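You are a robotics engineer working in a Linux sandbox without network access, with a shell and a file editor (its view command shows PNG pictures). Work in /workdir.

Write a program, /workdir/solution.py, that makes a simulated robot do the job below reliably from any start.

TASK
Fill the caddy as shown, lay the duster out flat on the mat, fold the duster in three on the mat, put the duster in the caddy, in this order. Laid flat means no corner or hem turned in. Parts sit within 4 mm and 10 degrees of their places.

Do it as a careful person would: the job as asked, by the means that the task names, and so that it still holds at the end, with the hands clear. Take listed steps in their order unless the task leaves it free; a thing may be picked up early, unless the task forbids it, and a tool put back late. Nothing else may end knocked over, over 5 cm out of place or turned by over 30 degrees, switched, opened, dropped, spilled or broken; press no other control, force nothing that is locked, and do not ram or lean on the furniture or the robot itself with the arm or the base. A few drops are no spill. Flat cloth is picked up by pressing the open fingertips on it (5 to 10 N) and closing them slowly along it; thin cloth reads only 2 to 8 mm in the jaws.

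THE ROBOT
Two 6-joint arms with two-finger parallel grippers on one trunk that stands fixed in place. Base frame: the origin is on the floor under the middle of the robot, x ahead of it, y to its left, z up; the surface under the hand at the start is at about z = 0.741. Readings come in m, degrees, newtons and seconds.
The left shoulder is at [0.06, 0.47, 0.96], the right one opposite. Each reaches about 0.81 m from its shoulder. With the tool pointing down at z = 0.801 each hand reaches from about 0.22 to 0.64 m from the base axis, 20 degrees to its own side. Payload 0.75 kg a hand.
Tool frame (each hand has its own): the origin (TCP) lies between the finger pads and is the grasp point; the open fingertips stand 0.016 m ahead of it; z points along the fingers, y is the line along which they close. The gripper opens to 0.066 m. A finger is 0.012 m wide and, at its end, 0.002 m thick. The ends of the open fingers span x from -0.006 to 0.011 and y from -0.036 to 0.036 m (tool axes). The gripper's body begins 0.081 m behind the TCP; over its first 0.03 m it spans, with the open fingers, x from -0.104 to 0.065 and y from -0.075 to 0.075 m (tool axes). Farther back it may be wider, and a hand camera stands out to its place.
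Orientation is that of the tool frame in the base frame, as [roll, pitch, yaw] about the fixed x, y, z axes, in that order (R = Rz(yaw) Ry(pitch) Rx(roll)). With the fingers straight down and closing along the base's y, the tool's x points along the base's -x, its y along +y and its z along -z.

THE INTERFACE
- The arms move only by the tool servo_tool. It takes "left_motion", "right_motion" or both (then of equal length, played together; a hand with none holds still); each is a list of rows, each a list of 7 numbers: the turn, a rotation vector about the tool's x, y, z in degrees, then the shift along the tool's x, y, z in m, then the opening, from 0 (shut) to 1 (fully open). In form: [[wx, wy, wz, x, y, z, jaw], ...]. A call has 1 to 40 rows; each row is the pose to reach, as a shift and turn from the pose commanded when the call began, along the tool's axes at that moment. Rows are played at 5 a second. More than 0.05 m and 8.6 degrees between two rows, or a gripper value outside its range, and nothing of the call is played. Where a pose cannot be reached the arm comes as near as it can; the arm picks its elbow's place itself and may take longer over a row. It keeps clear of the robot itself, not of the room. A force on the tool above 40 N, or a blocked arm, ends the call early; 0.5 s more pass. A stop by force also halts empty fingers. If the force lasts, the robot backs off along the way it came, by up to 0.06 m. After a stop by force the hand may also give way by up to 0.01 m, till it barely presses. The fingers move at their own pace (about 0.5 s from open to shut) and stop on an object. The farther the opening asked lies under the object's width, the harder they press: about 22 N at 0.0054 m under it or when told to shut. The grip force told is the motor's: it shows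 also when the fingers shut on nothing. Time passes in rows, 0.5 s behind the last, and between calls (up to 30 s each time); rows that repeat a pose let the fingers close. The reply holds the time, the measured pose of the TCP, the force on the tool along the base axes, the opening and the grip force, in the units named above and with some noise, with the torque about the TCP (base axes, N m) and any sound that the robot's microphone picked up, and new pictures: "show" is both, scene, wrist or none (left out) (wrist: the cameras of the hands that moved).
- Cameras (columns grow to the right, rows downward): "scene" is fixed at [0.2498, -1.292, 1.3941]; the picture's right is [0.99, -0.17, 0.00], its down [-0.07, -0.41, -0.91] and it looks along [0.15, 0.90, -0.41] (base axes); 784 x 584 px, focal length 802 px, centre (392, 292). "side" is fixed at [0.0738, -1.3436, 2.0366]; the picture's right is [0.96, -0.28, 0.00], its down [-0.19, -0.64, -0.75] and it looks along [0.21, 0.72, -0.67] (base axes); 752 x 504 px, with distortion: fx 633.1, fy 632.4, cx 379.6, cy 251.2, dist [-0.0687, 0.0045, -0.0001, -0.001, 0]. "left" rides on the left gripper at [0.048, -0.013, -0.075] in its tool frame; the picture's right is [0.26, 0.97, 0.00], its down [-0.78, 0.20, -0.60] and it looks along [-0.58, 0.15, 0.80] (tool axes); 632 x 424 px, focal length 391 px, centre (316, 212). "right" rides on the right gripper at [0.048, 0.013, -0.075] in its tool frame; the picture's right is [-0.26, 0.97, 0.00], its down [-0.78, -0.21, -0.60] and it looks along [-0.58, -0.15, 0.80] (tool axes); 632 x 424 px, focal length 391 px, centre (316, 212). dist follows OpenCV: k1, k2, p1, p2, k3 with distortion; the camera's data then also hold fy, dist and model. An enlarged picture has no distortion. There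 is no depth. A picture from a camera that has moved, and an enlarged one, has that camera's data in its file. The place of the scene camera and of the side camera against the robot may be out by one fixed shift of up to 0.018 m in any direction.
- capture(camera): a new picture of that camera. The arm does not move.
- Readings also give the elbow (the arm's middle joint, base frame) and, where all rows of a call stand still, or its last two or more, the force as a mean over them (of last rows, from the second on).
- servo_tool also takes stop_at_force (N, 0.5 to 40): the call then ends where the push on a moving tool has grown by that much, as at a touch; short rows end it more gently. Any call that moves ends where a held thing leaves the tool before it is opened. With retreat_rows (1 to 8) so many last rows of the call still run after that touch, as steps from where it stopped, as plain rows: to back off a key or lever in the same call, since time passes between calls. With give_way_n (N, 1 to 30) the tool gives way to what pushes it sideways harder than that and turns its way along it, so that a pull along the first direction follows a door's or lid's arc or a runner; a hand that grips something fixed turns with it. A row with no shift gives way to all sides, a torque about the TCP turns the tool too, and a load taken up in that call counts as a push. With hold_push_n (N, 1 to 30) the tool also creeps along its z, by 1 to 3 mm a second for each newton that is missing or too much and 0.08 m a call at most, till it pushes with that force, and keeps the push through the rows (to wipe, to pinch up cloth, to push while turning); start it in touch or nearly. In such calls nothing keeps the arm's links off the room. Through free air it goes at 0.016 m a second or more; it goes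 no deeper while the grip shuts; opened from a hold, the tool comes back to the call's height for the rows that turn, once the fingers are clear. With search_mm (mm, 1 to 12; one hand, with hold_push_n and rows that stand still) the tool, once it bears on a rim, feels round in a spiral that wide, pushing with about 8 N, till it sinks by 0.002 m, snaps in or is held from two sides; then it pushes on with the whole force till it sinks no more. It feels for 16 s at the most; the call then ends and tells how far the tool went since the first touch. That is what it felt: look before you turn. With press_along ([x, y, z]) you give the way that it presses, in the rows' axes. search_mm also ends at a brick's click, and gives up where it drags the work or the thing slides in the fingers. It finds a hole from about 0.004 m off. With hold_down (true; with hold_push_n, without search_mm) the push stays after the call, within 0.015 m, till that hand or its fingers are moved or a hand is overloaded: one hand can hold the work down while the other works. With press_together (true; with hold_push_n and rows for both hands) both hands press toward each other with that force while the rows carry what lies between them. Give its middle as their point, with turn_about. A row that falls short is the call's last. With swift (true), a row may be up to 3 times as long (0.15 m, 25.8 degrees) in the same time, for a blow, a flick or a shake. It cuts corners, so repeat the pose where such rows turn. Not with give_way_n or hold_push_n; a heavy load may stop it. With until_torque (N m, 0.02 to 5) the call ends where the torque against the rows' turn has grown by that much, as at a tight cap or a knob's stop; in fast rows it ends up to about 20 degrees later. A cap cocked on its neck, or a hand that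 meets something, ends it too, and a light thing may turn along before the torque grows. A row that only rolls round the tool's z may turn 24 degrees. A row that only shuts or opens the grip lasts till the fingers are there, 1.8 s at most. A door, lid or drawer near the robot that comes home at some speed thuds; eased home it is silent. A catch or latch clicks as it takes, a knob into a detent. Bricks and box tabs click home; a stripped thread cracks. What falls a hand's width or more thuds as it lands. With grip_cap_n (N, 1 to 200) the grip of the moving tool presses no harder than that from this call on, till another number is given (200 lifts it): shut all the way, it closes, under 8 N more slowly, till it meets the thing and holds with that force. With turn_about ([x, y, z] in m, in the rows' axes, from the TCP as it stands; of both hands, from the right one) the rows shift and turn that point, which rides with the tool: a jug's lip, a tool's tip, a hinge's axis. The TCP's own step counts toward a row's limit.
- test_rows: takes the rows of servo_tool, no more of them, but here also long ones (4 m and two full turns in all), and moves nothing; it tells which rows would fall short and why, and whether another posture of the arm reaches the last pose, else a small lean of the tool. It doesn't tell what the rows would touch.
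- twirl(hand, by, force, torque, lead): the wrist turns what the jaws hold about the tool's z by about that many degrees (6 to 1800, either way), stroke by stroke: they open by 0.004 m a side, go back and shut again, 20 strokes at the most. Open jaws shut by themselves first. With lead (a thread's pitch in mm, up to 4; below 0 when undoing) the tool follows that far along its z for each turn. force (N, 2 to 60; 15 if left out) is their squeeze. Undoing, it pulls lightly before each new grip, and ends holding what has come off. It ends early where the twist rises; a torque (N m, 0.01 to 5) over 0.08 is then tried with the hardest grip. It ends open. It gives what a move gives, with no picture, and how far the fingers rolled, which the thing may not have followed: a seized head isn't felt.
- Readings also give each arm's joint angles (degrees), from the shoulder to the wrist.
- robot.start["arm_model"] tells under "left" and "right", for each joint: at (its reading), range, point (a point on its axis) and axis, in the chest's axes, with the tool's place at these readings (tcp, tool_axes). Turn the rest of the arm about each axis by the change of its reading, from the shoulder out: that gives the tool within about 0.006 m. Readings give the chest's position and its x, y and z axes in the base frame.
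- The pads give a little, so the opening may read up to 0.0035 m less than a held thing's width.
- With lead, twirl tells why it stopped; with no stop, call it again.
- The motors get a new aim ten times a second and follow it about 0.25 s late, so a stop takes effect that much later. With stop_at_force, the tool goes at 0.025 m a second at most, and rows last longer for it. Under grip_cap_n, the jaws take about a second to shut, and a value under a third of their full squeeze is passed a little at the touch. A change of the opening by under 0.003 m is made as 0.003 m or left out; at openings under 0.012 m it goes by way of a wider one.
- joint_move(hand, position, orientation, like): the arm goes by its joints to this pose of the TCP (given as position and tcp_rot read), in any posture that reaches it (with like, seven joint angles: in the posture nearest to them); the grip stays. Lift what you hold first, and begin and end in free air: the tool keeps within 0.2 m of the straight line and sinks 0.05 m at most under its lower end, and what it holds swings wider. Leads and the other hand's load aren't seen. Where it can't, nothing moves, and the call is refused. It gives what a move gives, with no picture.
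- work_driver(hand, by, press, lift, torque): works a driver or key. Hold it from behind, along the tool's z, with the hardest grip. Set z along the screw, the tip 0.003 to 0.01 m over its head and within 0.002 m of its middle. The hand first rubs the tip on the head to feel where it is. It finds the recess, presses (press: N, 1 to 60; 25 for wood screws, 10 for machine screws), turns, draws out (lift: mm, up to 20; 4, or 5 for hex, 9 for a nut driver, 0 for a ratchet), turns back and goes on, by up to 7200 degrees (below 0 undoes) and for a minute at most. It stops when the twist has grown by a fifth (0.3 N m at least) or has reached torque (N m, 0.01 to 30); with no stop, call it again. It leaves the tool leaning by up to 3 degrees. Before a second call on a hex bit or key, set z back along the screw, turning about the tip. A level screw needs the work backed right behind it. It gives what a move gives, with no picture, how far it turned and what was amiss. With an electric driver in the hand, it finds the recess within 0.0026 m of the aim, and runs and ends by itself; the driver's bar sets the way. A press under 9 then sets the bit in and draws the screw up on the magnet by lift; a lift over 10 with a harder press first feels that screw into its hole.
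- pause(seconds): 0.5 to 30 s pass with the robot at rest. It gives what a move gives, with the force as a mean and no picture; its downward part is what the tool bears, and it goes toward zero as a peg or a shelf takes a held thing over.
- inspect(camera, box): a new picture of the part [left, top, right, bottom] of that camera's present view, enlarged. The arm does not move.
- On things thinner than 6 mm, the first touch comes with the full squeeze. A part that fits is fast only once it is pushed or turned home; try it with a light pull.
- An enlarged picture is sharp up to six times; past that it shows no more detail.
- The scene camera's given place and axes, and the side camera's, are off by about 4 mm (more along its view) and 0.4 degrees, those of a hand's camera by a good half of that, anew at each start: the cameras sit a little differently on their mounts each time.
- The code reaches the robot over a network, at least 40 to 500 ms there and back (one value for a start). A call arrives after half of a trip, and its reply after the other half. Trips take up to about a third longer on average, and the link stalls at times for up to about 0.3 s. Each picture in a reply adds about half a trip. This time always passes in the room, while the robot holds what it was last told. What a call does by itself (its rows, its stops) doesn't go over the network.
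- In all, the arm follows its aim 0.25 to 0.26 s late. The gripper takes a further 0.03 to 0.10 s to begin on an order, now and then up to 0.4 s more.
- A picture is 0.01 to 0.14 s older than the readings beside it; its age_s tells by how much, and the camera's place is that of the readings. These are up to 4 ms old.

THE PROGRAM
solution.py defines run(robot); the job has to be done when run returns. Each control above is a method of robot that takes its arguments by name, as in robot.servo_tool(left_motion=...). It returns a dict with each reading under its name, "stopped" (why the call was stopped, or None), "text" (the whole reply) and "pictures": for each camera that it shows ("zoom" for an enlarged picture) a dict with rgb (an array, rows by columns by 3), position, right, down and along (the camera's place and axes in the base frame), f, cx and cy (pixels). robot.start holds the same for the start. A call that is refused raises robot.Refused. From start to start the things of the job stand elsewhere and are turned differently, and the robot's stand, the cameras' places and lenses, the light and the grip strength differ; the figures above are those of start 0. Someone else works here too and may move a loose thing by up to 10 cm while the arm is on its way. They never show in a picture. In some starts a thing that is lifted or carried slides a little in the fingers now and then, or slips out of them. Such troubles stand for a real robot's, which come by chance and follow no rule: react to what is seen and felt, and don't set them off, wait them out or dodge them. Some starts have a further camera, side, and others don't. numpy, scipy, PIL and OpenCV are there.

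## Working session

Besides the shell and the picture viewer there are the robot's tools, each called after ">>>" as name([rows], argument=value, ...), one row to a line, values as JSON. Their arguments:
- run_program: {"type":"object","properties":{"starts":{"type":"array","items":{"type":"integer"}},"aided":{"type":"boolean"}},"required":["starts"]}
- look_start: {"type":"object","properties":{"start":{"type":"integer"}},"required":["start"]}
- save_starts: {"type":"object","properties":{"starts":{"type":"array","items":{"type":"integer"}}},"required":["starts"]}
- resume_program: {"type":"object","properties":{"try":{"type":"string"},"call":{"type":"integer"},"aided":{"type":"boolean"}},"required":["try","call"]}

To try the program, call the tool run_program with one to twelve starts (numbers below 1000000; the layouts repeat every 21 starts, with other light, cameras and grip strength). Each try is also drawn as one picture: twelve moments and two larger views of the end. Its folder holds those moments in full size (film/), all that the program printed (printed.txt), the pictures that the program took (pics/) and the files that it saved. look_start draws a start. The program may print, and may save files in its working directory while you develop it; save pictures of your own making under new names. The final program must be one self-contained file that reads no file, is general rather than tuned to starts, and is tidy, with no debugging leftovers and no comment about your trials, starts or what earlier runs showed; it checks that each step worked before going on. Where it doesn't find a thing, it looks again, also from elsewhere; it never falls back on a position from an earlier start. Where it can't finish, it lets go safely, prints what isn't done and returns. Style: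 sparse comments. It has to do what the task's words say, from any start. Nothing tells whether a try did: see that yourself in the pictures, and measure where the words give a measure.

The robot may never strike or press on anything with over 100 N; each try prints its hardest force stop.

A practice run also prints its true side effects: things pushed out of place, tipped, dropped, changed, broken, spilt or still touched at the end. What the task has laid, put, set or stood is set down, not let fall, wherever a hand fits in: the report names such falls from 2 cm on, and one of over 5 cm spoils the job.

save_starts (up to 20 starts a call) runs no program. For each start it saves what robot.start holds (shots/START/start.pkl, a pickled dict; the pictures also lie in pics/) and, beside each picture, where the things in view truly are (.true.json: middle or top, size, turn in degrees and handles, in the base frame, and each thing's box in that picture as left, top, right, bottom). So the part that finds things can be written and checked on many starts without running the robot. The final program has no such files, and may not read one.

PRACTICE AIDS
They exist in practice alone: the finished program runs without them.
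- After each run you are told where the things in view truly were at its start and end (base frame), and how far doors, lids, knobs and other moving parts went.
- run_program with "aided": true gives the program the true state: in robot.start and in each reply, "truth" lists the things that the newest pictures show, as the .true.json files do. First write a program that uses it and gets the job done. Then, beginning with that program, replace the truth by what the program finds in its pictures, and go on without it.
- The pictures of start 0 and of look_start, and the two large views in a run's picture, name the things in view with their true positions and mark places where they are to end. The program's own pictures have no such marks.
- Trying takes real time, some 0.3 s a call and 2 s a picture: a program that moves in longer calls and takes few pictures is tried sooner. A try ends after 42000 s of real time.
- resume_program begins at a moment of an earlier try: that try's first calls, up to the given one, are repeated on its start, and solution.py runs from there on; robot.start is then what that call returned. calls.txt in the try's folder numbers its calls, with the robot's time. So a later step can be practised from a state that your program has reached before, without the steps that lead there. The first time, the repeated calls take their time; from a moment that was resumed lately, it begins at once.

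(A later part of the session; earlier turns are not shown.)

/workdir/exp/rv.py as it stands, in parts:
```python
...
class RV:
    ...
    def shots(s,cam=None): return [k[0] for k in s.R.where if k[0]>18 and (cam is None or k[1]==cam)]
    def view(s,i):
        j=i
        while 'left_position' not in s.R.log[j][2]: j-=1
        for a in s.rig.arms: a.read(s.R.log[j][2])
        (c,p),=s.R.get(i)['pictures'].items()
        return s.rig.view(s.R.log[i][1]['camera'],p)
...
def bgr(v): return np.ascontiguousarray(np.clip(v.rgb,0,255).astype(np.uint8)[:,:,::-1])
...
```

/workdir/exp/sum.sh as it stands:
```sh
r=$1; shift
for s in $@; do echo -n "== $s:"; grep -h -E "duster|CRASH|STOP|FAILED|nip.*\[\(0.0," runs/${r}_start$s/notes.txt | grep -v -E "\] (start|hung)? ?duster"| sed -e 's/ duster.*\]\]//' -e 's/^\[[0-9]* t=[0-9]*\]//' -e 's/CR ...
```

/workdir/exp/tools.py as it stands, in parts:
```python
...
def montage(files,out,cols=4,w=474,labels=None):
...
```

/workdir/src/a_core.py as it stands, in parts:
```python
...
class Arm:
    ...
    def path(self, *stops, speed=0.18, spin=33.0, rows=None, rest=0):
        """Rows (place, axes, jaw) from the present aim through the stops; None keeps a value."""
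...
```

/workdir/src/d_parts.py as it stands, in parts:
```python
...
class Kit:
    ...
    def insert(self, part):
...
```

>>> run_program(starts=[19,0,1,10,13,16,22,25,34,36,37,39], aided=true)

```text
start 19: the program ran to its end; ended at 59 s after 39 calls; force stops 0; side effects: none; picture: runs/016_start19/film.png
truly, at the start (base frame, m): caddy middle [0.525, -0.418, 0.755], turned -90.0 degrees; beeswax tin middle [0.372, 0.385, 0.757], turned 88.0 degrees; cork rubbing block middle [0.409, 0.317, 0.758], turned 162.0 degrees; pale filler stick middle [0.292, 0.088, 0.765], turned -67.0 degrees; dark filler stick middle [0.307, 0.228, 0.765], turned 31.0 degrees; small oil bottle middle [0.351, 0.305, 0.781], turned 4.0 degrees; duster middle [0.579, 0.309, 0.741], its own corners [[0.44, 0.455, 0.74], [0.43, 0.176, 0.744], [0.714, 0.167, 0.741], [0.718, 0.447, 0.741]], 100% lying open; mat top [0.49, -0.035, 0.743], turned -90.0 degrees; caddy top [0.525, -0.45, 0.746], turned -90.0 degrees
truly, at the end (base frame, m): caddy middle [0.525, -0.418, 0.755], turned -90.0 degrees; beeswax tin middle [0.372, 0.385, 0.757], turned 88.0 degrees; cork rubbing block middle [0.385, 0.291, 0.758], turned 103.0 degrees; pale filler stick middle [0.292, 0.088, 0.765], turned -67.0 degrees; dark filler stick middle [0.307, 0.228, 0.765], turned 31.0 degrees; small oil bottle middle [0.351, 0.305, 0.781], turned 4.0 degrees; duster middle [0.497, 0.062, 0.744], its own corners [[0.316, 0.147, 0.748], [0.404, -0.101, 0.754], [0.672, -0.025, 0.744], [0.58, 0.241, 0.742]], 100% lying open; mat top [0.49, -0.035, 0.743], turned -90.0 degrees; caddy top [0.525, -0.45, 0.746], turned -90.0 degrees
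crash

start 0: the program ran to its end; ended at 57 s after 38 calls; force stops 0; side effects: none; picture: runs/016_start0/film.png
truly, at the start (base frame, m): caddy middle [0.471, -0.412, 0.755], turned -93.0 degrees; beeswax tin middle [0.324, 0.375, 0.757], turned -14.0 degrees; cork rubbing block middle [0.424, 0.381, 0.758], turned 55.0 degrees; pale filler stick middle [0.43, 0.326, 0.765], turned -123.0 degrees; dark filler stick middle [0.293, 0.109, 0.765], turned 13.0 degrees; small oil bottle middle [0.322, 0.284, 0.781], turned -58.0 degrees; duster middle [0.59, 0.303, 0.742], its own corners [[0.45, 0.453, 0.74], [0.44, 0.173, 0.744], [0.722, 0.158, 0.741], [0.733, 0.436, 0.743]], 100% lying open; mat top [0.49, -0.035, 0.743], turned -90.0 degrees; caddy top [0.469, -0.444, 0.746], turned -93.0 degrees
truly, at the end (base frame, m): caddy middle [0.471, -0.412, 0.755], turned -93.0 degrees; beeswax tin middle [0.324, 0.375, 0.757], turned -14.0 degrees; cork rubbing block middle [0.408, 0.346, 0.758], turned -12.0 degrees; pale filler stick middle [0.392, 0.245, 0.748], turned 15.0 degrees; dark filler stick middle [0.293, 0.109, 0.765], turned 13.0 degrees; small oil bottle middle [0.322, 0.284, 0.781], turned -58.0 degrees; duster middle [0.512, 0.072, 0.743], its own corners [[0.331, 0.166, 0.744], [0.416, -0.091, 0.753], [0.682, -0.02, 0.744], [0.601, 0.247, 0.741]], 100% lying open; mat top [0.49, -0.035, 0.743], turned -90.0 degrees; caddy top [0.469, -0.444, 0.746], turned -93.0 degrees; leaflet middle [0.814, -0.283, 0.873], turned -85.0 degrees
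crash

start 1: the program ran to its end; ended at 157 s after 102 calls; force stops 1, the hardest at 40 N; side effects: none; picture: runs/016_start1/film.png
truly, at the start (base frame, m): caddy middle [0.428, -0.366, 0.755], turned -91.0 degrees; beeswax tin middle [0.372, 0.317, 0.757], turned -152.0 degrees; cork rubbing block middle [0.358, 0.399, 0.758], turned 89.0 degrees; pale filler stick middle [0.317, 0.439, 0.765], turned 110.0 degrees; dark filler stick middle [0.273, 0.319, 0.765], turned -7.0 degrees; small oil bottle middle [0.281, 0.382, 0.781], turned -141.0 degrees; duster middle [0.534, 0.378, 0.752], its own corners [[0.413, 0.481, 0.741], [0.462, 0.261, 0.746], [0.633, 0.311, 0.742], [0.626, 0.48, 0.742]], 51% lying open; mat top [0.44, 0.015, 0.743], turned -90.0 degrees; caddy top [0.428, -0.398, 0.746], turned -91.0 degrees; leaflet middle [0.769, 0.22, 0.873], turned -90.0 degrees
truly, at the end (base frame, m): caddy middle [0.428, -0.366, 0.755], turned -91.0 degrees; beeswax tin middle [0.372, 0.317, 0.757], turned -152.0 degrees; cork rubbing block middle [0.358, 0.399, 0.758], turned 89.0 degrees; pale filler stick middle [0.317, 0.439, 0.765], turned 110.0 degrees; dark filler stick middle [0.273, 0.319, 0.765], turned -7.0 degrees; small oil bottle middle [0.281, 0.382, 0.781], turned -141.0 degrees; duster middle [0.447, -0.383, 0.764], its own corners [[0.55, -0.461, 0.747], [0.313, -0.352, 0.769], [0.476, -0.412, 0.747], [0.53, -0.402, 0.748]], 40% lying open; mat top [0.44, 0.015, 0.743], turned -90.0 degrees; caddy top [0.428, -0.398, 0.746], turned -91.0 degrees; forked post middle [0.33, -0.561, 0.75], turned 0.0 degrees; model slat middle [0.498, -0.5, 0.745], turned 0.0 degrees; crest rail middle [0.498, -0.556,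 0.747], turned 0.0 degrees; cherry plank middle [0.498, -0.61, 0.752], turned 0.0 degrees; model leg middle [0.31, -0.667, 0.768], turned -93.0 degrees; dark plank middle [0.498, -0.653, 0.752], turned 0.0 degrees

start 10: the program ran to its end; ended at 79 s after 54 calls; force stops 0; side effects: none; picture: runs/016_start10/film.png
truly, at the start (base frame, m): caddy middle [0.491, -0.415, 0.755], turned -93.0 degrees; beeswax tin middle [0.357, 0.339, 0.757], turned -39.0 degrees; cork rubbing block middle [0.437, 0.409, 0.758], turned -91.0 degrees; pale filler stick middle [0.471, 0.301, 0.765], turned 141.0 degrees; dark filler stick middle [0.31, 0.409, 0.765], turned 54.0 degrees; small oil bottle middle [0.364, 0.251, 0.781], turned -138.0 degrees; duster middle [0.584, 0.328, 0.752], its own corners [[0.463, 0.431, 0.741], [0.512, 0.211, 0.746], [0.683, 0.261, 0.742], [0.676, 0.43, 0.742]], 51% lying open; mat top [0.49, -0.035, 0.743], turned -90.0 degrees; caddy top [0.489, -0.447, 0.746], turned -93.0 degrees
truly, at the end (base frame, m): caddy middle [0.491, -0.415, 0.755], turned -93.0 degrees; beeswax tin middle [0.357, 0.339, 0.757], turned -39.0 degrees; cork rubbing block middle [0.437, 0.409, 0.758], turned -91.0 degrees; pale filler stick middle [0.468, 0.299, 0.765], turned 136.0 degrees; dark filler stick middle [0.31, 0.409, 0.765], turned 54.0 degrees; small oil bottle middle [0.364, 0.251, 0.781], turned -138.0 degrees; duster middle [0.471, 0.003, 0.744], its own corners [[0.328, 0.143, 0.748], [0.33, -0.134, 0.751], [0.606, -0.132, 0.749], [0.604, 0.145, 0.746]], 100% lying open; mat top [0.49, -0.035, 0.743], turned -90.0 degrees; caddy top [0.489, -0.447, 0.746], turned -93.0 degrees
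crash

start 13: the program ran to its end; ended at 32 s after 22 calls; force stops 0; side effects: none; picture: runs/016_start13/film.png
truly, at the start (base frame, m): caddy middle [0.518, -0.469, 0.755], turned -88.0 degrees; beeswax tin middle [0.356, 0.32, 0.757], turned 1.0 degrees; cork rubbing block middle [0.456, 0.283, 0.758], turned -113.0 degrees; pale filler stick middle [0.45, 0.235, 0.765], turned -1.0 degrees; dark filler stick middle [0.341, 0.212, 0.765], turned 40.0 degrees; small oil bottle middle [0.404, 0.217, 0.781], turned -17.0 degrees; duster middle [0.584, 0.278, 0.752], its own corners [[0.463, 0.381, 0.741], [0.512, 0.16, 0.746], [0.683, 0.211, 0.742], [0.676, 0.38, 0.742]], 51% lying open; mat top [0.49, -0.085, 0.743], turned -90.0 degrees; caddy top [0.52, -0.501, 0.746], turned -88.0 degrees
truly, at the end (base frame, m): caddy middle [0.518, -0.469, 0.755], turned -88.0 degrees; beeswax tin middle [0.356, 0.32, 0.757], turned 1.0 degrees; cork rubbing block middle [0.456, 0.283, 0.758], turned -113.0 degrees; pale filler stick middle [0.45, 0.235, 0.765], turned -1.0 degrees; dark filler stick middle [0.341, 0.212, 0.765], turned 40.0 degrees; small oil bottle middle [0.404, 0.217, 0.781], turned -17.0 degrees; duster middle [0.584, 0.278, 0.752], its own corners [[0.463, 0.381, 0.741], [0.512, 0.16, 0.746], [0.683, 0.211, 0.742], [0.676, 0.38, 0.742]], 51% lying open; mat top [0.49, -0.085, 0.743], turned -90.0 degrees; caddy top [0.52, -0.501, 0.746], turned -88.0 degrees; leaflet middle [0.819, 0.12, 0.873], turned -90.0 degrees; forked post middle [0.38, -0.661, 0.75], turned 0.0 degrees; model slat middle [0.548, -0.6, 0.745], turned 0.0 degrees
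crash

start 16: the program ran to its end; ended at 58 s after 36 calls; force stops 0; side effects: none; picture: runs/016_start16/film.png
truly, at the start (base frame, m): caddy middle [0.535, -0.302, 0.755], turned -85.0 degrees; beeswax tin middle [0.497, 0.37, 0.757], turned 126.0 degrees; cork rubbing block middle [0.456, 0.465, 0.758], turned -60.0 degrees; pale filler stick middle [0.392, 0.466, 0.765], turned 135.0 degrees; dark filler stick middle [0.411, 0.355, 0.765], turned -60.0 degrees; small oil bottle middle [0.369, 0.41, 0.781], turned -8.0 degrees; duster middle [0.634, 0.428, 0.752], its own corners [[0.513, 0.531, 0.741], [0.562, 0.31, 0.746], [0.733, 0.361, 0.742], [0.726, 0.53, 0.742]], 51% lying open; mat top [0.54, 0.065, 0.743], turned -90.0 degrees; caddy top [0.538, -0.334, 0.746], turned -85.0 degrees; leaflet middle [0.869, 0.27, 0.873], turned -90.0 degrees
truly, at the end (base frame, m): caddy middle [0.535, -0.302, 0.755], turned -85.0 degrees; beeswax tin middle [0.497, 0.37, 0.757], turned 126.0 degrees; cork rubbing block middle [0.456, 0.465, 0.758], turned -60.0 degrees; pale filler stick middle [0.392, 0.466, 0.765], turned 135.0 degrees; dark filler stick middle [0.411, 0.355, 0.765], turned -60.0 degrees; small oil bottle middle [0.369, 0.41, 0.781], turned -8.0 degrees; duster middle [0.56, 0.075, 0.748], its own corners [[0.401, 0.169, 0.748], [0.472, -0.093, 0.752], [0.67, 0.052, 0.744], [0.67, 0.231, 0.746]], 81% lying open; mat top [0.54, 0.065, 0.743], turned -90.0 degrees; caddy top [0.538, -0.334, 0.746], turned -85.0 degrees; model slat middle [0.598, -0.45, 0.745], turned 0.0 degrees; leaflet middle [0.903, -0.201, 0.873], turned -93.0 degrees; forked post middle [0.43, -0.511, 0.75], turned 0.0 degrees
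crash

start 22: the program ran to its end; ended at 633 s after 544 calls; force stops 0; side effects: none; picture: runs/016_start22/film.png
truly, at the start (base frame, m): caddy middle [0.428, -0.366, 0.755], turned -91.0 degrees; beeswax tin middle [0.372, 0.317, 0.757], turned -152.0 degrees; cork rubbing block middle [0.358, 0.399, 0.758], turned 89.0 degrees; pale filler stick middle [0.318, 0.439, 0.765], turned 110.0 degrees; dark filler stick middle [0.273, 0.319, 0.765], turned -7.0 degrees; small oil bottle middle [0.281, 0.382, 0.781], turned -141.0 degrees; duster middle [0.534, 0.378, 0.752], its own corners [[0.413, 0.481, 0.741], [0.462, 0.26, 0.746], [0.633, 0.311, 0.742], [0.626, 0.48, 0.742]], 51% lying open; mat top [0.44, 0.015, 0.743], turned -90.0 degrees; caddy top [0.428, -0.398, 0.746], turned -91.0 degrees
truly, at the end (base frame, m): caddy middle [0.465, -0.381, 0.755], turned -94.0 degrees; beeswax tin middle [0.349, -0.305, 0.771], turned 111.0 degrees; cork rubbing block middle [0.418, -0.31, 0.772], turned -94.0 degrees; pale filler stick middle [0.473, -0.313, 0.779], turned -8.0 degrees; dark filler stick middle [0.523, -0.317, 0.779], turned -99.0 degrees; small oil bottle middle [0.587, -0.321, 0.795], turned 114.0 degrees; duster middle [0.534, 0.378, 0.752], its own corners [[0.413, 0.481, 0.741], [0.462, 0.26, 0.746], [0.633, 0.311, 0.742], [0.626, 0.48, 0.742]], 51% lying open; mat top [0.44, 0.015, 0.743], turned -90.0 degrees; caddy top [0.462, -0.413, 0.746], turned -94.0 degrees; model slat middle [0.498, -0.5, 0.745], turned 0.0 degrees; crest rail middle [0.498, -0.556, 0.747], turned 0.0 degrees; forked post middle [0.33, -0.561, 0.75], turned 0.0 degrees; leaflet middle [0.732, -0.305, 0.873], turned -93.0 degrees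; cherry plank middle [0.498, -0.61, 0.752], turned 0.0 degrees; dark plank middle [0.498, -0.653, 0.752], turned 0.0 degrees; model leg middle [0.31, -0.667, 0.768], turned -93.0 degrees

start 25: the program ran to its end; ended at 645 s after 543 calls; force stops 0; side effects: none; picture: runs/016_start25/film.png
truly, at the start (base frame, m): caddy middle [0.515, -0.253, 0.755], turned -85.0 degrees; beeswax tin middle [0.365, 0.569, 0.757], turned -173.0 degrees; cork rubbing block middle [0.443, 0.508, 0.759], turned -127.0 degrees; pale filler stick middle [0.425, 0.432, 0.765], turned 39.0 degrees; dark filler stick middle [0.289, 0.3, 0.765], turned -56.0 degrees; small oil bottle middle [0.354, 0.451, 0.781], turned 31.0 degrees; duster middle [0.579, 0.453, 0.741], its own corners [[0.43, 0.59, 0.741], [0.438, 0.312, 0.744], [0.721, 0.32, 0.741], [0.71, 0.599, 0.741]], 100% lying open; mat top [0.49, 0.115, 0.743], turned -90.0 degrees; caddy top [0.518, -0.285, 0.746], turned -85.0 degrees; leaflet middle [0.819, 0.32, 0.873], turned -90.0 degrees
truly, at the end (base frame, m): caddy middle [0.532, -0.255, 0.755], turned -87.0 degrees; beeswax tin middle [0.413, -0.193, 0.779], turned 58.0 degrees; cork rubbing block middle [0.483, -0.186, 0.788], turned 92.0 degrees; pale filler stick middle [0.533, -0.186, 0.779], turned -73.0 degrees; dark filler stick middle [0.583, -0.183, 0.779], turned -133.0 degrees; small oil bottle middle [0.647, -0.18, 0.795], turned -92.0 degrees; duster middle [0.579, 0.453, 0.741], its own corners [[0.43, 0.59, 0.741], [0.438, 0.312, 0.744], [0.721, 0.32, 0.741], [0.71, 0.599, 0.741]], 100% lying open; mat top [0.49, 0.115, 0.743], turned -90.0 degrees; caddy top [0.534, -0.287, 0.746], turned -87.0 degrees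; model slat middle [0.548, -0.4, 0.745], turned 0.0 degrees; forked post middle [0.38, -0.461, 0.75], turned 0.0 degrees; crest rail middle [0.548, -0.456, 0.747], turned 0.0 degrees; cherry plank middle [0.548, -0.51, 0.752], turned 0.0 degrees; model leg middle [0.36, -0.567, 0.768], turned -93.0 degrees; leaflet middle [0.809, -0.224, 0.873], turned -91.0 degrees; dark plank middle [0.548, -0.553, 0.752], turned 0.0 degrees

start 34: the program ran to its end; ended at 641 s after 555 calls; force stops 0; side effects: none; picture: runs/016_start34/film.png
truly, at the start (base frame, m): caddy middle [0.518, -0.469, 0.755], turned -88.0 degrees; beeswax tin middle [0.356, 0.32, 0.757], turned 1.0 degrees; cork rubbing block middle [0.456, 0.283, 0.758], turned -113.0 degrees; pale filler stick middle [0.45, 0.235, 0.765], turned -1.0 degrees; dark filler stick middle [0.341, 0.212, 0.765], turned 40.0 degrees; small oil bottle middle [0.404, 0.217, 0.781], turned -17.0 degrees; duster middle [0.584, 0.278, 0.752], its own corners [[0.463, 0.381, 0.741], [0.512, 0.16, 0.746], [0.683, 0.211, 0.742], [0.676, 0.38, 0.742]], 51% lying open; mat top [0.49, -0.085, 0.743], turned -90.0 degrees; caddy top [0.52, -0.501, 0.746], turned -88.0 degrees; leaflet middle [0.819, 0.12, 0.873], turned -90.0 degrees
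truly, at the end (base frame, m): caddy middle [0.561, -0.489, 0.755], turned -89.0 degrees; beeswax tin middle [0.441, -0.423, 0.778], turned -89.0 degrees; cork rubbing block middle [0.508, -0.423, 0.772], turned 91.0 degrees; pale filler stick middle [0.564, -0.42, 0.779], turned -44.0 degrees; dark filler stick middle [0.614, -0.42, 0.779], turned -31.0 degrees; small oil bottle middle [0.677, -0.419, 0.795], turned -112.0 degrees; duster middle [0.584, 0.278, 0.752], its own corners [[0.463, 0.381, 0.741], [0.512, 0.16, 0.746], [0.683, 0.211, 0.742], [0.676, 0.38, 0.742]], 51% lying open; mat top [0.49, -0.085, 0.743], turned -90.0 degrees; caddy top [0.562, -0.521, 0.746], turned -89.0 degrees; model slat middle [0.548, -0.601, 0.745], turned 0.0 degrees; crest rail middle [0.548, -0.656, 0.747], turned 0.0 degrees; cherry plank middle [0.548, -0.71, 0.752], turned 0.0 degrees; dark plank middle [0.548, -0.753, 0.752], turned 0.0 degrees; leaflet middle [0.843, -0.345, 0.873], turned -95.0 degrees; model leg middle [0.36, -0.767, 0.768], turned -93.0 degrees; cherry plank middle [0.548, -0.796, 0.752], turned 0.0 degrees
the cork block is not where it was

start 36: the program ran to its end; ended at 595 s after 553 calls; force stops 0; side effects: none; picture: runs/016_start36/film.png
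truly, at the start (base frame, m): caddy middle [0.523, -0.412, 0.755], turned -88.0 degrees; beeswax tin middle [0.315, 0.243, 0.757], turned 66.0 degrees; cork rubbing block middle [0.401, 0.4, 0.758], turned 92.0 degrees; pale filler stick middle [0.412, 0.272, 0.765], turned 22.0 degrees; dark filler stick middle [0.291, 0.318, 0.765], turned -12.0 degrees; small oil bottle middle [0.352, 0.32, 0.781], turned -61.0 degrees; duster middle [0.584, 0.328, 0.752], its own corners [[0.463, 0.431, 0.741], [0.512, 0.21, 0.746], [0.683, 0.261, 0.742], [0.676, 0.43, 0.742]], 51% lying open; mat top [0.49, -0.035, 0.743], turned -90.0 degrees; caddy top [0.524, -0.444, 0.746], turned -88.0 degrees
truly, at the end (base frame, m): caddy middle [0.531, -0.424, 0.755], turned -86.0 degrees; beeswax tin middle [0.407, -0.365, 0.771], turned -5.0 degrees; cork rubbing block middle [0.474, -0.36, 0.772], turned -87.0 degrees; pale filler stick middle [0.53, -0.356, 0.779], turned -60.0 degrees; dark filler stick middle [0.58, -0.353, 0.779], turned -95.0 degrees; small oil bottle middle [0.643, -0.349, 0.795], turned -149.0 degrees; duster middle [0.584, 0.328, 0.752], its own corners [[0.463, 0.431, 0.741], [0.512, 0.21, 0.746], [0.683, 0.261, 0.742], [0.676, 0.43, 0.742]], 51% lying open; mat top [0.49, -0.035, 0.743], turned -90.0 degrees; caddy top [0.533, -0.456, 0.746], turned -86.0 degrees; model slat middle [0.548, -0.55, 0.745], turned 0.0 degrees; forked post middle [0.38, -0.611, 0.75], turned 0.0 degrees; crest rail middle [0.548, -0.606, 0.747], turned 0.0 degrees; cherry plank middle [0.548, -0.66, 0.752], turned 0.0 degrees; dark plank middle [0.548, -0.703, 0.752], turned 0.0 degrees; leaflet middle [0.853, -0.311, 0.873], turned -93.0 degrees

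start 37: the program ran to its end; ended at 679 s after 485 calls; force stops 0; side effects: none; picture: runs/016_start37/film.png
truly, at the start (base frame, m): caddy middle [0.536, -0.302, 0.755], turned -85.0 degrees; beeswax tin middle [0.497, 0.37, 0.757], turned 126.0 degrees; cork rubbing block middle [0.455, 0.465, 0.758], turned -60.0 degrees; pale filler stick middle [0.391, 0.466, 0.765], turned 135.0 degrees; dark filler stick middle [0.411, 0.355, 0.765], turned -60.0 degrees; small oil bottle middle [0.369, 0.41, 0.781], turned -8.0 degrees; duster middle [0.634, 0.428, 0.752], its own corners [[0.513, 0.531, 0.741], [0.562, 0.311, 0.746], [0.733, 0.361, 0.742], [0.726, 0.53, 0.742]], 51% lying open; mat top [0.54, 0.065, 0.743], turned -90.0 degrees; caddy top [0.538, -0.334, 0.746], turned -85.0 degrees
truly, at the end (base frame, m): caddy middle [0.56, -0.31, 0.755], turned -83.0 degrees; beeswax tin middle [0.433, -0.257, 0.771], turned 36.0 degrees; cork rubbing block middle [0.5, -0.249, 0.772], turned 97.0 degrees; pale filler stick middle [0.556, -0.243, 0.779], turned 34.0 degrees; dark filler stick middle [0.605, -0.237, 0.779], turned -145.0 degrees; small oil bottle middle [0.669, -0.229, 0.795], turned -99.0 degrees; duster middle [0.634, 0.428, 0.752], its own corners [[0.513, 0.531, 0.741], [0.562, 0.311, 0.746], [0.733, 0.361, 0.742], [0.726, 0.53, 0.742]], 51% lying open; mat top [0.54, 0.065, 0.743], turned -90.0 degrees; caddy top [0.564, -0.342, 0.746], turned -83.0 degrees; forked post middle [0.43, -0.511, 0.75], turned 0.0 degrees; model slat middle [0.598, -0.45, 0.745], turned 0.0 degrees; crest rail middle [0.598, -0.506, 0.747], turned 0.0 degrees; cherry plank middle [0.598, -0.56, 0.752], turned 0.0 degrees; model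 leg middle [0.41, -0.617, 0.768], turned -93.0 degrees; dark plank middle [0.598, -0.603, 0.752], turned 0.0 degrees

start 39: the program ran to its end; ended at 730 s after 534 calls; force stops 0; side effects: none; picture: runs/016_start39/film.png
truly, at the start (base frame, m): caddy middle [0.507, -0.416, 0.755], turned -91.0 degrees; beeswax tin middle [0.449, 0.296, 0.757], turned 118.0 degrees; cork rubbing block middle [0.337, 0.372, 0.758], turned -78.0 degrees; pale filler stick middle [0.37, 0.242, 0.765], turned -157.0 degrees; dark filler stick middle [0.363, 0.296, 0.765], turned -167.0 degrees; small oil bottle middle [0.31, 0.281, 0.781], turned -166.0 degrees; duster middle [0.592, 0.274, 0.743], its own corners [[0.444, 0.41, 0.742], [0.444, 0.143, 0.744], [0.724, 0.134, 0.749], [0.726, 0.415, 0.748]], 98% lying open; mat top [0.49, -0.035, 0.743], turned -90.0 degrees; caddy top [0.507, -0.448, 0.746], turned -91.0 degrees
truly, at the end (base frame, m): caddy middle [0.531, -0.419, 0.755], turned -93.0 degrees; beeswax tin middle [0.415, -0.344, 0.771], turned 5.0 degrees; cork rubbing block middle [0.483, -0.349, 0.772], turned -93.0 degrees; pale filler stick middle [0.538, -0.352, 0.779], turned 121.0 degrees; dark filler stick middle [0.588, -0.354, 0.779], turned 101.0 degrees; small oil bottle middle [0.652, -0.358, 0.795], turned 113.0 degrees; duster middle [0.59, 0.273, 0.742], its own corners [[0.441, 0.409, 0.741], [0.444, 0.142, 0.744], [0.724, 0.135, 0.75], [0.723, 0.416, 0.744]], 100% lying open; mat top [0.49, -0.035, 0.743], turned -90.0 degrees; caddy top [0.529, -0.451, 0.746], turned -93.0 degrees; model slat middle [0.548, -0.55, 0.745], turned 0.0 degrees; forked post middle [0.38, -0.611, 0.75], turned 0.0 degrees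; crest rail middle [0.548, -0.606, 0.747], turned 0.0 degrees; cherry plank middle [0.548, -0.66, 0.752], turned 0.0 degrees; leaflet middle [0.822, -0.334, 0.873], turned -91.0 degrees; dark plank middle [0.548, -0.703, 0.752], turned 0.0 degrees
the cork block is not where it was
the beeswax tin is not in the hand
```

```bash
cd /workdir; cat > exp/tries.py <<'E'
import re,glob,sys,collections
for d in sorted(glob.glob(f'runs/{sys.argv[1]}_start*')):
    o=collections.OrderedDict()
    for l in open(d+'/notes.txt'):
        m=re.search(r"TRY (.{6}) (\S+) (\w) \[([^\]]*)\] (IN|OUT).*\(([\d.]+), 'tilt', (\d+)",l)
        if m: o.setdefault((m.group(1),m.group(2)),[]).append('%s%s:%s%s'%(m.group(3),','.join('%g'%float(x) for x in m.group(4).split()),'+' if m.group(5)=='IN' else '-','' if int(m.group(7))<3 and (float(m.group(6))<0.756)==(m.group(5)=='IN') else '(%d,%s°)'%(round((float(m.group(6))-0.77)*1e3),m.group(7))))
    for k,v in o.items(): print(d[-2:],*k,' '.join(v))
E
python3 exp/tries.py 016; grep -h CRASH runs/016_*/notes.txt | sed 's/.*line [0-9]*, in//' | cut -c1-200
```

```text
22 oil bo 0.0 T0,0:+ P0,0:+ T-2.5,0:+ P-1.5,0:-(-4,7°) T0,-2.5:+(-14,7°) P0,-1.5:+
22 dark s 0.0 T0,0:+ P0,0:+ T-2.5,0:+ P-1.5,0:- T0,-2.5:+ P0,-1.5:+
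22 pale s 0.0 T0,0:+ P0,0:+ T-2.5,0:+ P-1.5,0:+ T0,-2.5:+ P0,-1.5:+
22 cork b 0.0 T0,0:+ P0,0:+ T-2.5,0:+ P-1.5,0:+ T0,-2.5:- P0,-1.5:-(-16,0°) T0,0:+
22 beeswa 0.0 T0,0:+ P0,0:+ T-2.5,0:+ P-1.5,0:+ T0,-2.5:+ P0,-1.5:+
25 oil bo 23.0 P0,0:- T0,0:+ P1.5,0:- T2.5,0:+ P0,1.5:- T0,2.5:+
25 dark s 9.0 P0,0:- T0,0:+ P1.5,0:- T2.5,0:+ P0,1.5:- T0,2.5:+
25 pale s 1.0 P0,0:- T0,0:+ P1.5,0:- T2.5,0:+ P0,1.5:+ T0,2.5:- T0,0:+
25 cork b 2.0 P0,0:- T0,0:- P1.5,0:- T2.5,0:- P0,1.5:- T0,2.5:- T0,0:- P0,0:- T1.5,0:- T-1.5,0:-
25 beeswa 2.0 P0,0:+ T0,0:- P1.5,0:+(-19,19°) T2.5,0:+(-21,28°) P0,1.5:+(-21,26°) T0,2.5:+(-21,26°)
34 oil bo 10.0 T0,0:+ P0,0:+ T-2.5,0:+ P-1.5,0:+ T0,-2.5:+ P0,-1.5:+
34 dark s 1.0 T0,0:+ P0,0:-(-1,3°) T-2.5,0:+ P-1.5,0:- T0,-2.5:+(-16,3°) P0,-1.5:- T0,0:+
34 pale s 2.0 T0,0:+ P0,0:- T-2.5,0:+ P-1.5,0:+ T0,-2.5:+ P0,-1.5:-(-1,5°) T0,0:+(-16,4°)
34 cork b 5.0 T0,0:+ P0,0:- T-2.5,0:+ P-1.5,0:+ T0,-2.5:+ P0,-1.5:+
34 beeswa 2.0 T0,0:+ P0,0:+ T-2.5,0:+(-17,24°) P-1.5,0:+(-17,24°) T0,-2.5:+(-17,24°) P0,-1.5:-(-17,26°) T0,0:+(-17,26°)
36 oil bo 10.0 T0,0:- P0,0:+ T-2.5,0:- P-1.5,0:+ T0,-2.5:- P0,-1.5:- T0,0:- P0,0:+
36 dark s 0.0 T0,0:+ P0,0:- T-2.5,0:- P-1.5,0:-(-1,3°) T0,-2.5:-(0,3°) P0,-1.5:-(-1,6°) T0,0:-(-2,7°) P0,0:-(-2,7°) T1.5,0:+(-12,8°)
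36 pale s 1.0 T0,0:+ P0,0:+ T-2.5,0:+ P-1.5,0:-(-1,4°) T0,-2.5:-(0,5°) P0,-1.5:+(-16,5°)
36 cork b 1.0 T0,0:- P0,0:+ T-2.5,0:- P-1.5,0:+ T0,-2.5:- P0,-1.5:+
36 beeswa 1.0 T0,0:+ P0,0:+ T-2.5,0:+ P-1.5,0:+ T0,-2.5:+ P0,-1.5:+
37 oil bo 23.0 P0,0:- T0,0:- P1.5,0:- T2.5,0:- P0,1.5:- T0,2.5:- T0,0:+
37 dark s 11.0 P0,0:- T0,0:+ P1.5,0:- T2.5,0:+(-16,3°) P0,1.5:- T0,2.5:+
37 pale s 8.0 P0,0:+ T0,0:+ P1.5,0:+ T2.5,0:+ P0,1.5:- T0,2.5:+
37 cork b 8.0 P0,0:+ T0,0:+ P1.5,0:+ T2.5,0:+ P0,1.5:+ T0,2.5:+(-16,3°)
37 beeswa 8.0 P0,0:- T0,0:+ P1.5,0:+ T2.5,0:+ P0,1.5:+ T0,2.5:+
39 oil bo 8.0 P0,0:+ T0,0:+ P1.5,0:+ T2.5,0:- P0,1.5:+ T0,2.5:+
39 dark s 1.0 P0,0:+ T0,0:+ P1.5,0:+ T2.5,0:+ P0,1.5:+ T0,2.5:+
39 pale s 1.0 P0,0:+ T0,0:- P1.5,0:+ T2.5,0:- P0,1.5:+ T0,2.5:+
39 cork b 1.0 P0,0:+ T0,0:+ P1.5,0:- T2.5,0:- P0,1.5:- T0,2.5:+
39 beeswa 0.0 P0,0:+(-16,3°) T0,0:+(-16,3°) P1.5,0:-(-3,3°) T2.5,0:+ P0,1.5:+ T0,2.5:+
 take_corners raise Mishap("the duster's corner is not where it was") <run_path>.Mishap: the duster's corner is not where it was 
 take_corners raise Mishap("the duster's corner is not where it was") <run_path>.Mishap: the duster's corner is not where it was 
 take_corners raise Mishap("the duster's corner is not where it was") <run_path>.Mishap: the duster's corner is not where it was 
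 take_corners raise Mishap("the duster's corner is not where it was") <run_path>.Mishap: the duster's corner is not where it was 
 take_corners raise Mishap("the duster's corner is not where it was") <run_path>.Mishap: the duster's corner is not where it was 
```

```bash
cd /workdir; f(){ grep "TRY $2" runs/016_start$1/notes.txt | sed -n "$3" | sed 's/\] TRY ....../]/; s/ t=[0-9]*//; s/ (0.7.*//' | cut -c1-250; echo; }; f 25 cork 1,3p; f 37 oil 1,4p; f 36 oil 1,3p; f 36 cork 1,2p; f 25 bees 1,3p; f 34 bees 2,3p; f 22 dark 1,2p;  grep -B7 -A3 MISHAP runs/016_start39/notes.txt | cut -c1-170 | tail -24
```

```text
[346] 2.0 P [0. 0.] OUT a(-3.3,2.1,-2.8|-4) b(0.1,-0.5,0.3|-4) c(0.0,0.2,5.1|-4) d(0.2,-0.4,2.3|2) d(-0.5,-0.8,-2.6|4) d(0.1,-0.1,-4.3|10) d(0.1,-0.1,-4.4|11)
[356] 2.0 T [0. 0.] OUT a(-4.4,0.3,-5.8|-5) b(0.8,0.3,1.1|-4) c(1.5,4.6,-2.4|5) s(-2.1,-2.0,-3.4|-5) u(-1.4,-2.2,-3.2|3) d(1.1,-0.5,-2.9|8)
[366] 2.0 P [1.5 0. ] OUT a(-2.2,0.9,-4.3|-4) b(-0.5,0.0,-0.3|-5) c(-0.5,-0.3,3.5|-4) d(1.8,-0.1,0.7|5) d(0.4,-0.6,-2.9|5) d(0.4,-0.6,-3.1|10)

[51] 23.0 P [0. 0.] OUT a(-1.5,1.0,-3.1|1) b(-2.0,0.9,-6.4|-3) c(2.6,-0.9,12.4|-4) d(2.7,-1.2,14.8|-6)
[61] 23.0 T [0. 0.] OUT a(-0.8,0.3,-2.6|2) b(-2.2,0.4,-3.9|-1) c(-0.5,5.4,-0.7|5) s(-1.4,-0.3,-3.8|-4) u(0.7,-1.1,-0.7|3) d(2.3,-0.2,-0.1|4)
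[69] 23.0 P [1.5 0. ] OUT a(-0.8,-0.5,-2.2|1) b(-1.7,-0.5,-6.4|-2) c(1.7,0.4,11.3|-4) d(2.1,0.5,13.4|-6)
[79] 23.0 T [2.5 0. ] OUT a(-1.0,-1.2,-1.8|1) b(0.3,1.0,0.2|4) c(-0.6,6.2,0.6|10) s(-2.2,4.6,-1.2|0) u(-0.6,-1.0,-1.2|5) d(2.7,0.1,-0.9|8)

[56] 10.0 T [0. 0.] OUT a(-2.2,1.2,-3.4|0) b(-1.6,0.1,-5.8|2) c(-0.2,6.2,0.6|4) s(-1.2,-1.4,-2.4|-1) u(1.1,-2.1,-0.8|1) d(3.9,-1.3,-0.6|2)
[68] 10.0 P [0. 0.] IN a(-1.0,2.6,-0.7|0) b(0.6,-0.6,-1.5|2) c(-1.2,-1.0,1.6|-4) d(-0.2,-0.7,-4.6|3) d(-0.8,-1.6,-10.7|5) d(-0.7,-1.1,-16.6|3) d(-0.7,-1.2,-20.5|6) d(0.1,-1.3,-20.5|9)
[78] 10.0 T [-2.5 0. ] OUT a(1.9,1.1,-0.3|0) b(-5.1,-0.4,-9.0|-5) c(2.4,7.1,3.3|4) s(0.1,-1.2,-1.0|-1) u(3.2,-1.1,3.2|2) d(4.1,-0.1,5.9|0)

[394] 1.0 T [0. 0.] OUT a(-3.1,3.4,-2.9|-4) b(1.7,1.4,3.2|4) c(0.9,5.6,-4.4|8) s(-2.2,-1.2,-4.7|-4) u(-2.9,-2.5,-6.3|3) d(-1.6,-2.0,-7.3|22)
[407] 1.0 P [0. 0.] IN a(-2.4,5.3,-1.0|4) b(1.1,1.5,-0.1|5) c(-0.9,-0.3,3.4|4) d(-1.2,-1.4,-3.0|5) d(-0.0,-0.5,-7.2|5) d(-0.2,-0.3,-12.8|6) d(-0.2,-0.2,-17.5|5) d(-0.3,-0.3,-20.0|12) d(-0.2,-0.3,-20.2|12)

[480] 2.0 P [0. 0.] IN a(-2.3,-0.4,-3.2|-4) b(0.1,0.6,0.4|-4) c(-1.4,-0.1,4.7|-6) d(0.2,-0.5,-0.0|4) d(0.5,-0.3,-2.8|7) d(0.1,0.1,-7.1|4) d(0.2,-0.2,-11.1|5) d(-0.5,0.1,-15.9|4) d(0.7,0.4,-17.0|12)
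[490] 2.0 T [0. 0.] OUT a(-0.5,0.3,-2.2|-4) b(-0.6,-0.1,0.2|-5) c(-0.1,5.8,-0.6|4) s(-1.0,-1.1,-3.5|-7) u(-0.1,-1.3,-1.0|2) d(1.6,-0.2,-2.2|6)
[501] 2.0 P [1.5 0. ] IN a(-2.4,-1.0,-2.1|-5) b(0.6,1.4,1.5|-2) c(-0.7,0.3,4.2|-2) d(-0.4,0.4,-1.7|4) d(-1.7,1.1,-5.2|9) d(-3.1,2.7,-10.1|7) d(-3.0,2.8,-10.4|18)

[493] 2.0 P [0. 0.] IN a(-0.7,3.6,-1.6|2) b(-1.6,0.7,0.1|5) c(-1.4,0.0,4.0|4) d(-0.4,-0.4,-2.3|6) d(-0.4,-0.8,-9.1|4) d(-0.6,-0.8,-16.1|5) d(1.0,-0.5,-16.3|19)
[505] 2.0 T [-2.5 0. ] IN a(-3.6,2.2,-3.8|-4) b(4.3,0.7,3.5|1) c(-1.2,5.6,-0.6|8) s(-0.7,-0.1,-2.0|6) u(-0.6,-0.7,-3.9|1) d(2.9,-0.2,-7.7|6) d(6.3,-0.2,-9.3|11) d(9.0,0.4,-9.5|13)

[165] 0.0 T [0. 0.] IN a(-4.6,2.1,-2.4|-4) b(1.2,1.9,-0.7|2) c(-1.2,3.5,-1.4|6) s(-0.5,0.3,-2.5|2) u(-0.5,-1.2,-3.2|4) d(0.7,-0.9,-8.6|4) d(1.3,-0.7,-13.4|6) d(1.6,-0.8,-17.4|7) d(2.1,-0.8,-17.5|12)
[177] 0.0 P [0. 0.] IN a(-2.8,1.1,-2.3|4) b(-0.0,-0.1,-0.0|4) c(0.3,-0.5,3.5|4) d(0.7,-0.4,-2.5|4) d(-0.2,-0.4,-9.3|4) d(0.2,-0.3,-15.4|3) d(0.6,-0.2,-17.8|12) d(0.9,-0.2,-17.9|16)

[298 t=408] carried right p [0.5351 -0.348 0.8432] err [-0.2 1.6 2.3] [0.9 0. -0.4] F [-1.6 -0.8 -7.3] gap 0.0145 29.8
[299 t=409] carried right p [0.5283 -0.3169 0.8359] err [0. 2.3 1. ] [0.8 -0.2 -0.2] F [3.5 1.4 4.8] gap 0.0145 29.7
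[300 t=409] local caddy 0.6 [0.2 -0.2 0. 0.6] ('TRUE', ([-0., 1.]), 'z', -2, 0.795, 'tilt', 2, '')
[309 t=422] TRY pale s 1.0 T [0. 2.5] IN a(-1.4,4.4,1.7|-4) b(0.8,0.6,-1.5|4) c(-1.5,3.6,-3.3|5) s(-0.3,-1.6,-4.9|4) u(-0.5,-2.3,-6.0|1) d(-0.5,-2.4,-12.3|4) d(-0.4,-2.9,
[314 t=428] after 0.49 [-1.1 -0.5] ('TRUE', ([0., 1.]), 'z', 0, 0.754, 'tilt', 0, '')
[316 t=430] note cork block 0.38 [0.3361 0.37 0.74 -78. ] ('TRUE', ([3., 1.]), 'z', 0, 0.74, 'tilt', 0, (0.0))
[319 t=433] note cork block 0.0 None 
[319 t=433] MISHAP the cork block is not where it was
[321 t=437] view left -3.2
[323 t=440] note cork block 0.4 [0.3193 0.2725 0.74 -81.5 ] ('TRUE', ([2., -1.]), 'z', 0, 0.74, 'tilt', 0, (1.5))
[325 t=443] note cork block 0.42 [0.3196 0.2735 0.74 -83.5 ] ('TRUE', ([2., 0.]), 'z', 0, 0.74, 'tilt', 0, (-0.5))
--
[436 t=600] note beeswax tin 0.33 [0.3438 0.002 0.743 0. ] ('TRUE', ([1., 1.]), 'z', 0, 0.743, 'tilt', 0, '')
[440 t=606] grasp right p [0.3456 0.0057 0.7821] err [-0. 0.8 1.1] [0.2 -0.3 -0. ] F [12.9 19.3 -4.7] gap 0.0597 0.0
[441 t=608] shut right p [0.3444 0.0056 0.7823] err [-1.1 0.7 1.3] [0.3 -0.1 -0.2] F [9.8 15.8 -0.4] gap 0.0447 33.4
[441 t=608] offset 1.0 59 [-3.6163 0. -39.3125]
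[443 t=610] carried right p [0.3435 0.0056 0.8315] err [-1. -0.2 0.2] [0. -0. -0.3] F [-0.6 -2.1 -7.5] gap 0.0447 33.2
[444 t=612] STOPPED stopped in row 7 (right hand): the held thing left the tool; the commanded pose is now the measured one
[444 t=612] carried right p [0.3766 -0.1772 0.8293] err [0. 0. 0.] [0. 0. 0.] F [-4.4 -4.3 -0.3] gap 0.0 25.8
[444 t=612] MISHAP the beeswax tin is not in the hand
[446 t=615] view left -3.2
[448 t=618] note beeswax tin 0.0 None 
[448 t=618] view left 0.4
```

```bash
cd /workdir; grep -n "cork" runs/016_start25/notes.txt | grep note | cut -c1-150; awk '/note cork/{c++} c>=5 && /local|offset/' runs/016_start25/notes.txt | head -5 | cut -c1-150;  grep -h "after" runs/016_start{22,25,34,36,37,39}/notes.txt | sed 's/.*after//; s/TRUE//' | tr -d "'()" | cut -c1-60 | paste - - | column -t | cut -c1-170; grep -A12 "tin is not in" runs/016_start39/notes.txt | grep note | cut -c1-150
python3 - <<'E'
import sys; sys.path.insert(0,'/workdir/exp')
from rv import *
ims=[];lab=[]
for run,I in [('016_25',[346,366,480,501]),('016_34',[505]),('016_39',[])]:
    r=RV(run); sh=r.shots('right')
    if run=='016_25': I=[max(i for i in sh if i<346)]+I+[sh[-2]]
    if run=='016_39': I=[i for i in sh if i>444][:1]
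    for i in I: ims.append(bgr(r.view(i))); lab.append(f'{run}:{i}')
montage(ims,'/tmp/a.png',4,440,lab)
E
```

```text
4:[18 t=20] note cork block 0.5 [0.4434 0.5069 0.74 54.5 ] ('TRUE', ([4., 0.]), 'z', -1, 0.741, 'tilt', 0, (1.5))
126:[310 t=373] note cork block 0.48 [0.4431 0.5064 0.74 52.5 ] ('TRUE', ([3., -0.]), 'z', -1, 0.741, 'tilt', 0, (-0.5))
127:[312 t=374] note cork block 0.54 [0.4432 0.5071 0.74 52.5 ] ('TRUE', ([3., 0.]), 'z', -1, 0.741, 'tilt', 0, (-0.5))
134:[326 t=399] note cork block 0.52 [0.3438 0.0071 0.743 -30.5 ] ('TRUE', ([-0., 2.]), 'z', 0, 0.743, 'tilt', 0, (0.5))
135:[329 t=402] note cork block 0.48 [0.3438 0.0074 0.743 -30.5 ] ('TRUE', ([-0., 3.]), 'z', 0, 0.743, 'tilt', 0, (0.5))
[334 t=408] offset 2.0 -300 [-7.7722 0. -40.8674]
[338 t=412] local caddy 0.6 [1.8 1. 0. 0. ] ('TRUE', ([-1., 1.]), 'z', -1, 0.791, 'tilt', 1, (0.5))
[349 t=423] local caddy 0.61 [-0.2 0.2 0. 0. ] ('TRUE', ([-1., 2.]), 'z', -1, 0.8, 'tilt', 1, (0.4))
[359 t=435] local caddy 0.66 [-0.4 -1.2 0. 0.3] ('TRUE', ([-1., 2.]), 'z', -1, 0.796, 'tilt', 1, (0.6))
[369 t=445] local caddy 0.6 [0.2 0.2 0. 0. ] ('TRUE', ([-2., 2.]), 'z', -1, 0.794, 'tilt', 1, (-0.0))
[448 t=618] note beeswax tin 0.0 None 
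[450 t=620] note beeswax tin 0.04 None 
[452 t=624] note beeswax tin 0.53 [0.3599 -0.1131 0.743 0. ] ('TRUE', ([-1., 1.]), 'z', 0, 0.743, 'tilt', 0, '')
[454 t=627] note beeswax tin 0.48 [0.3608 -0.113 0.743 0. ] ('TRUE', ([0., 1.]), 'z', 0, 0.743, 'tilt', 0, '')
[456 t=630] note beeswax tin 0.42 [0.3606 -0.1131 0.743 0. ] ('TRUE', ([0., 1.]), 'z', 0, 0.743, 'tilt', 0, '')bash: column: command not found
```

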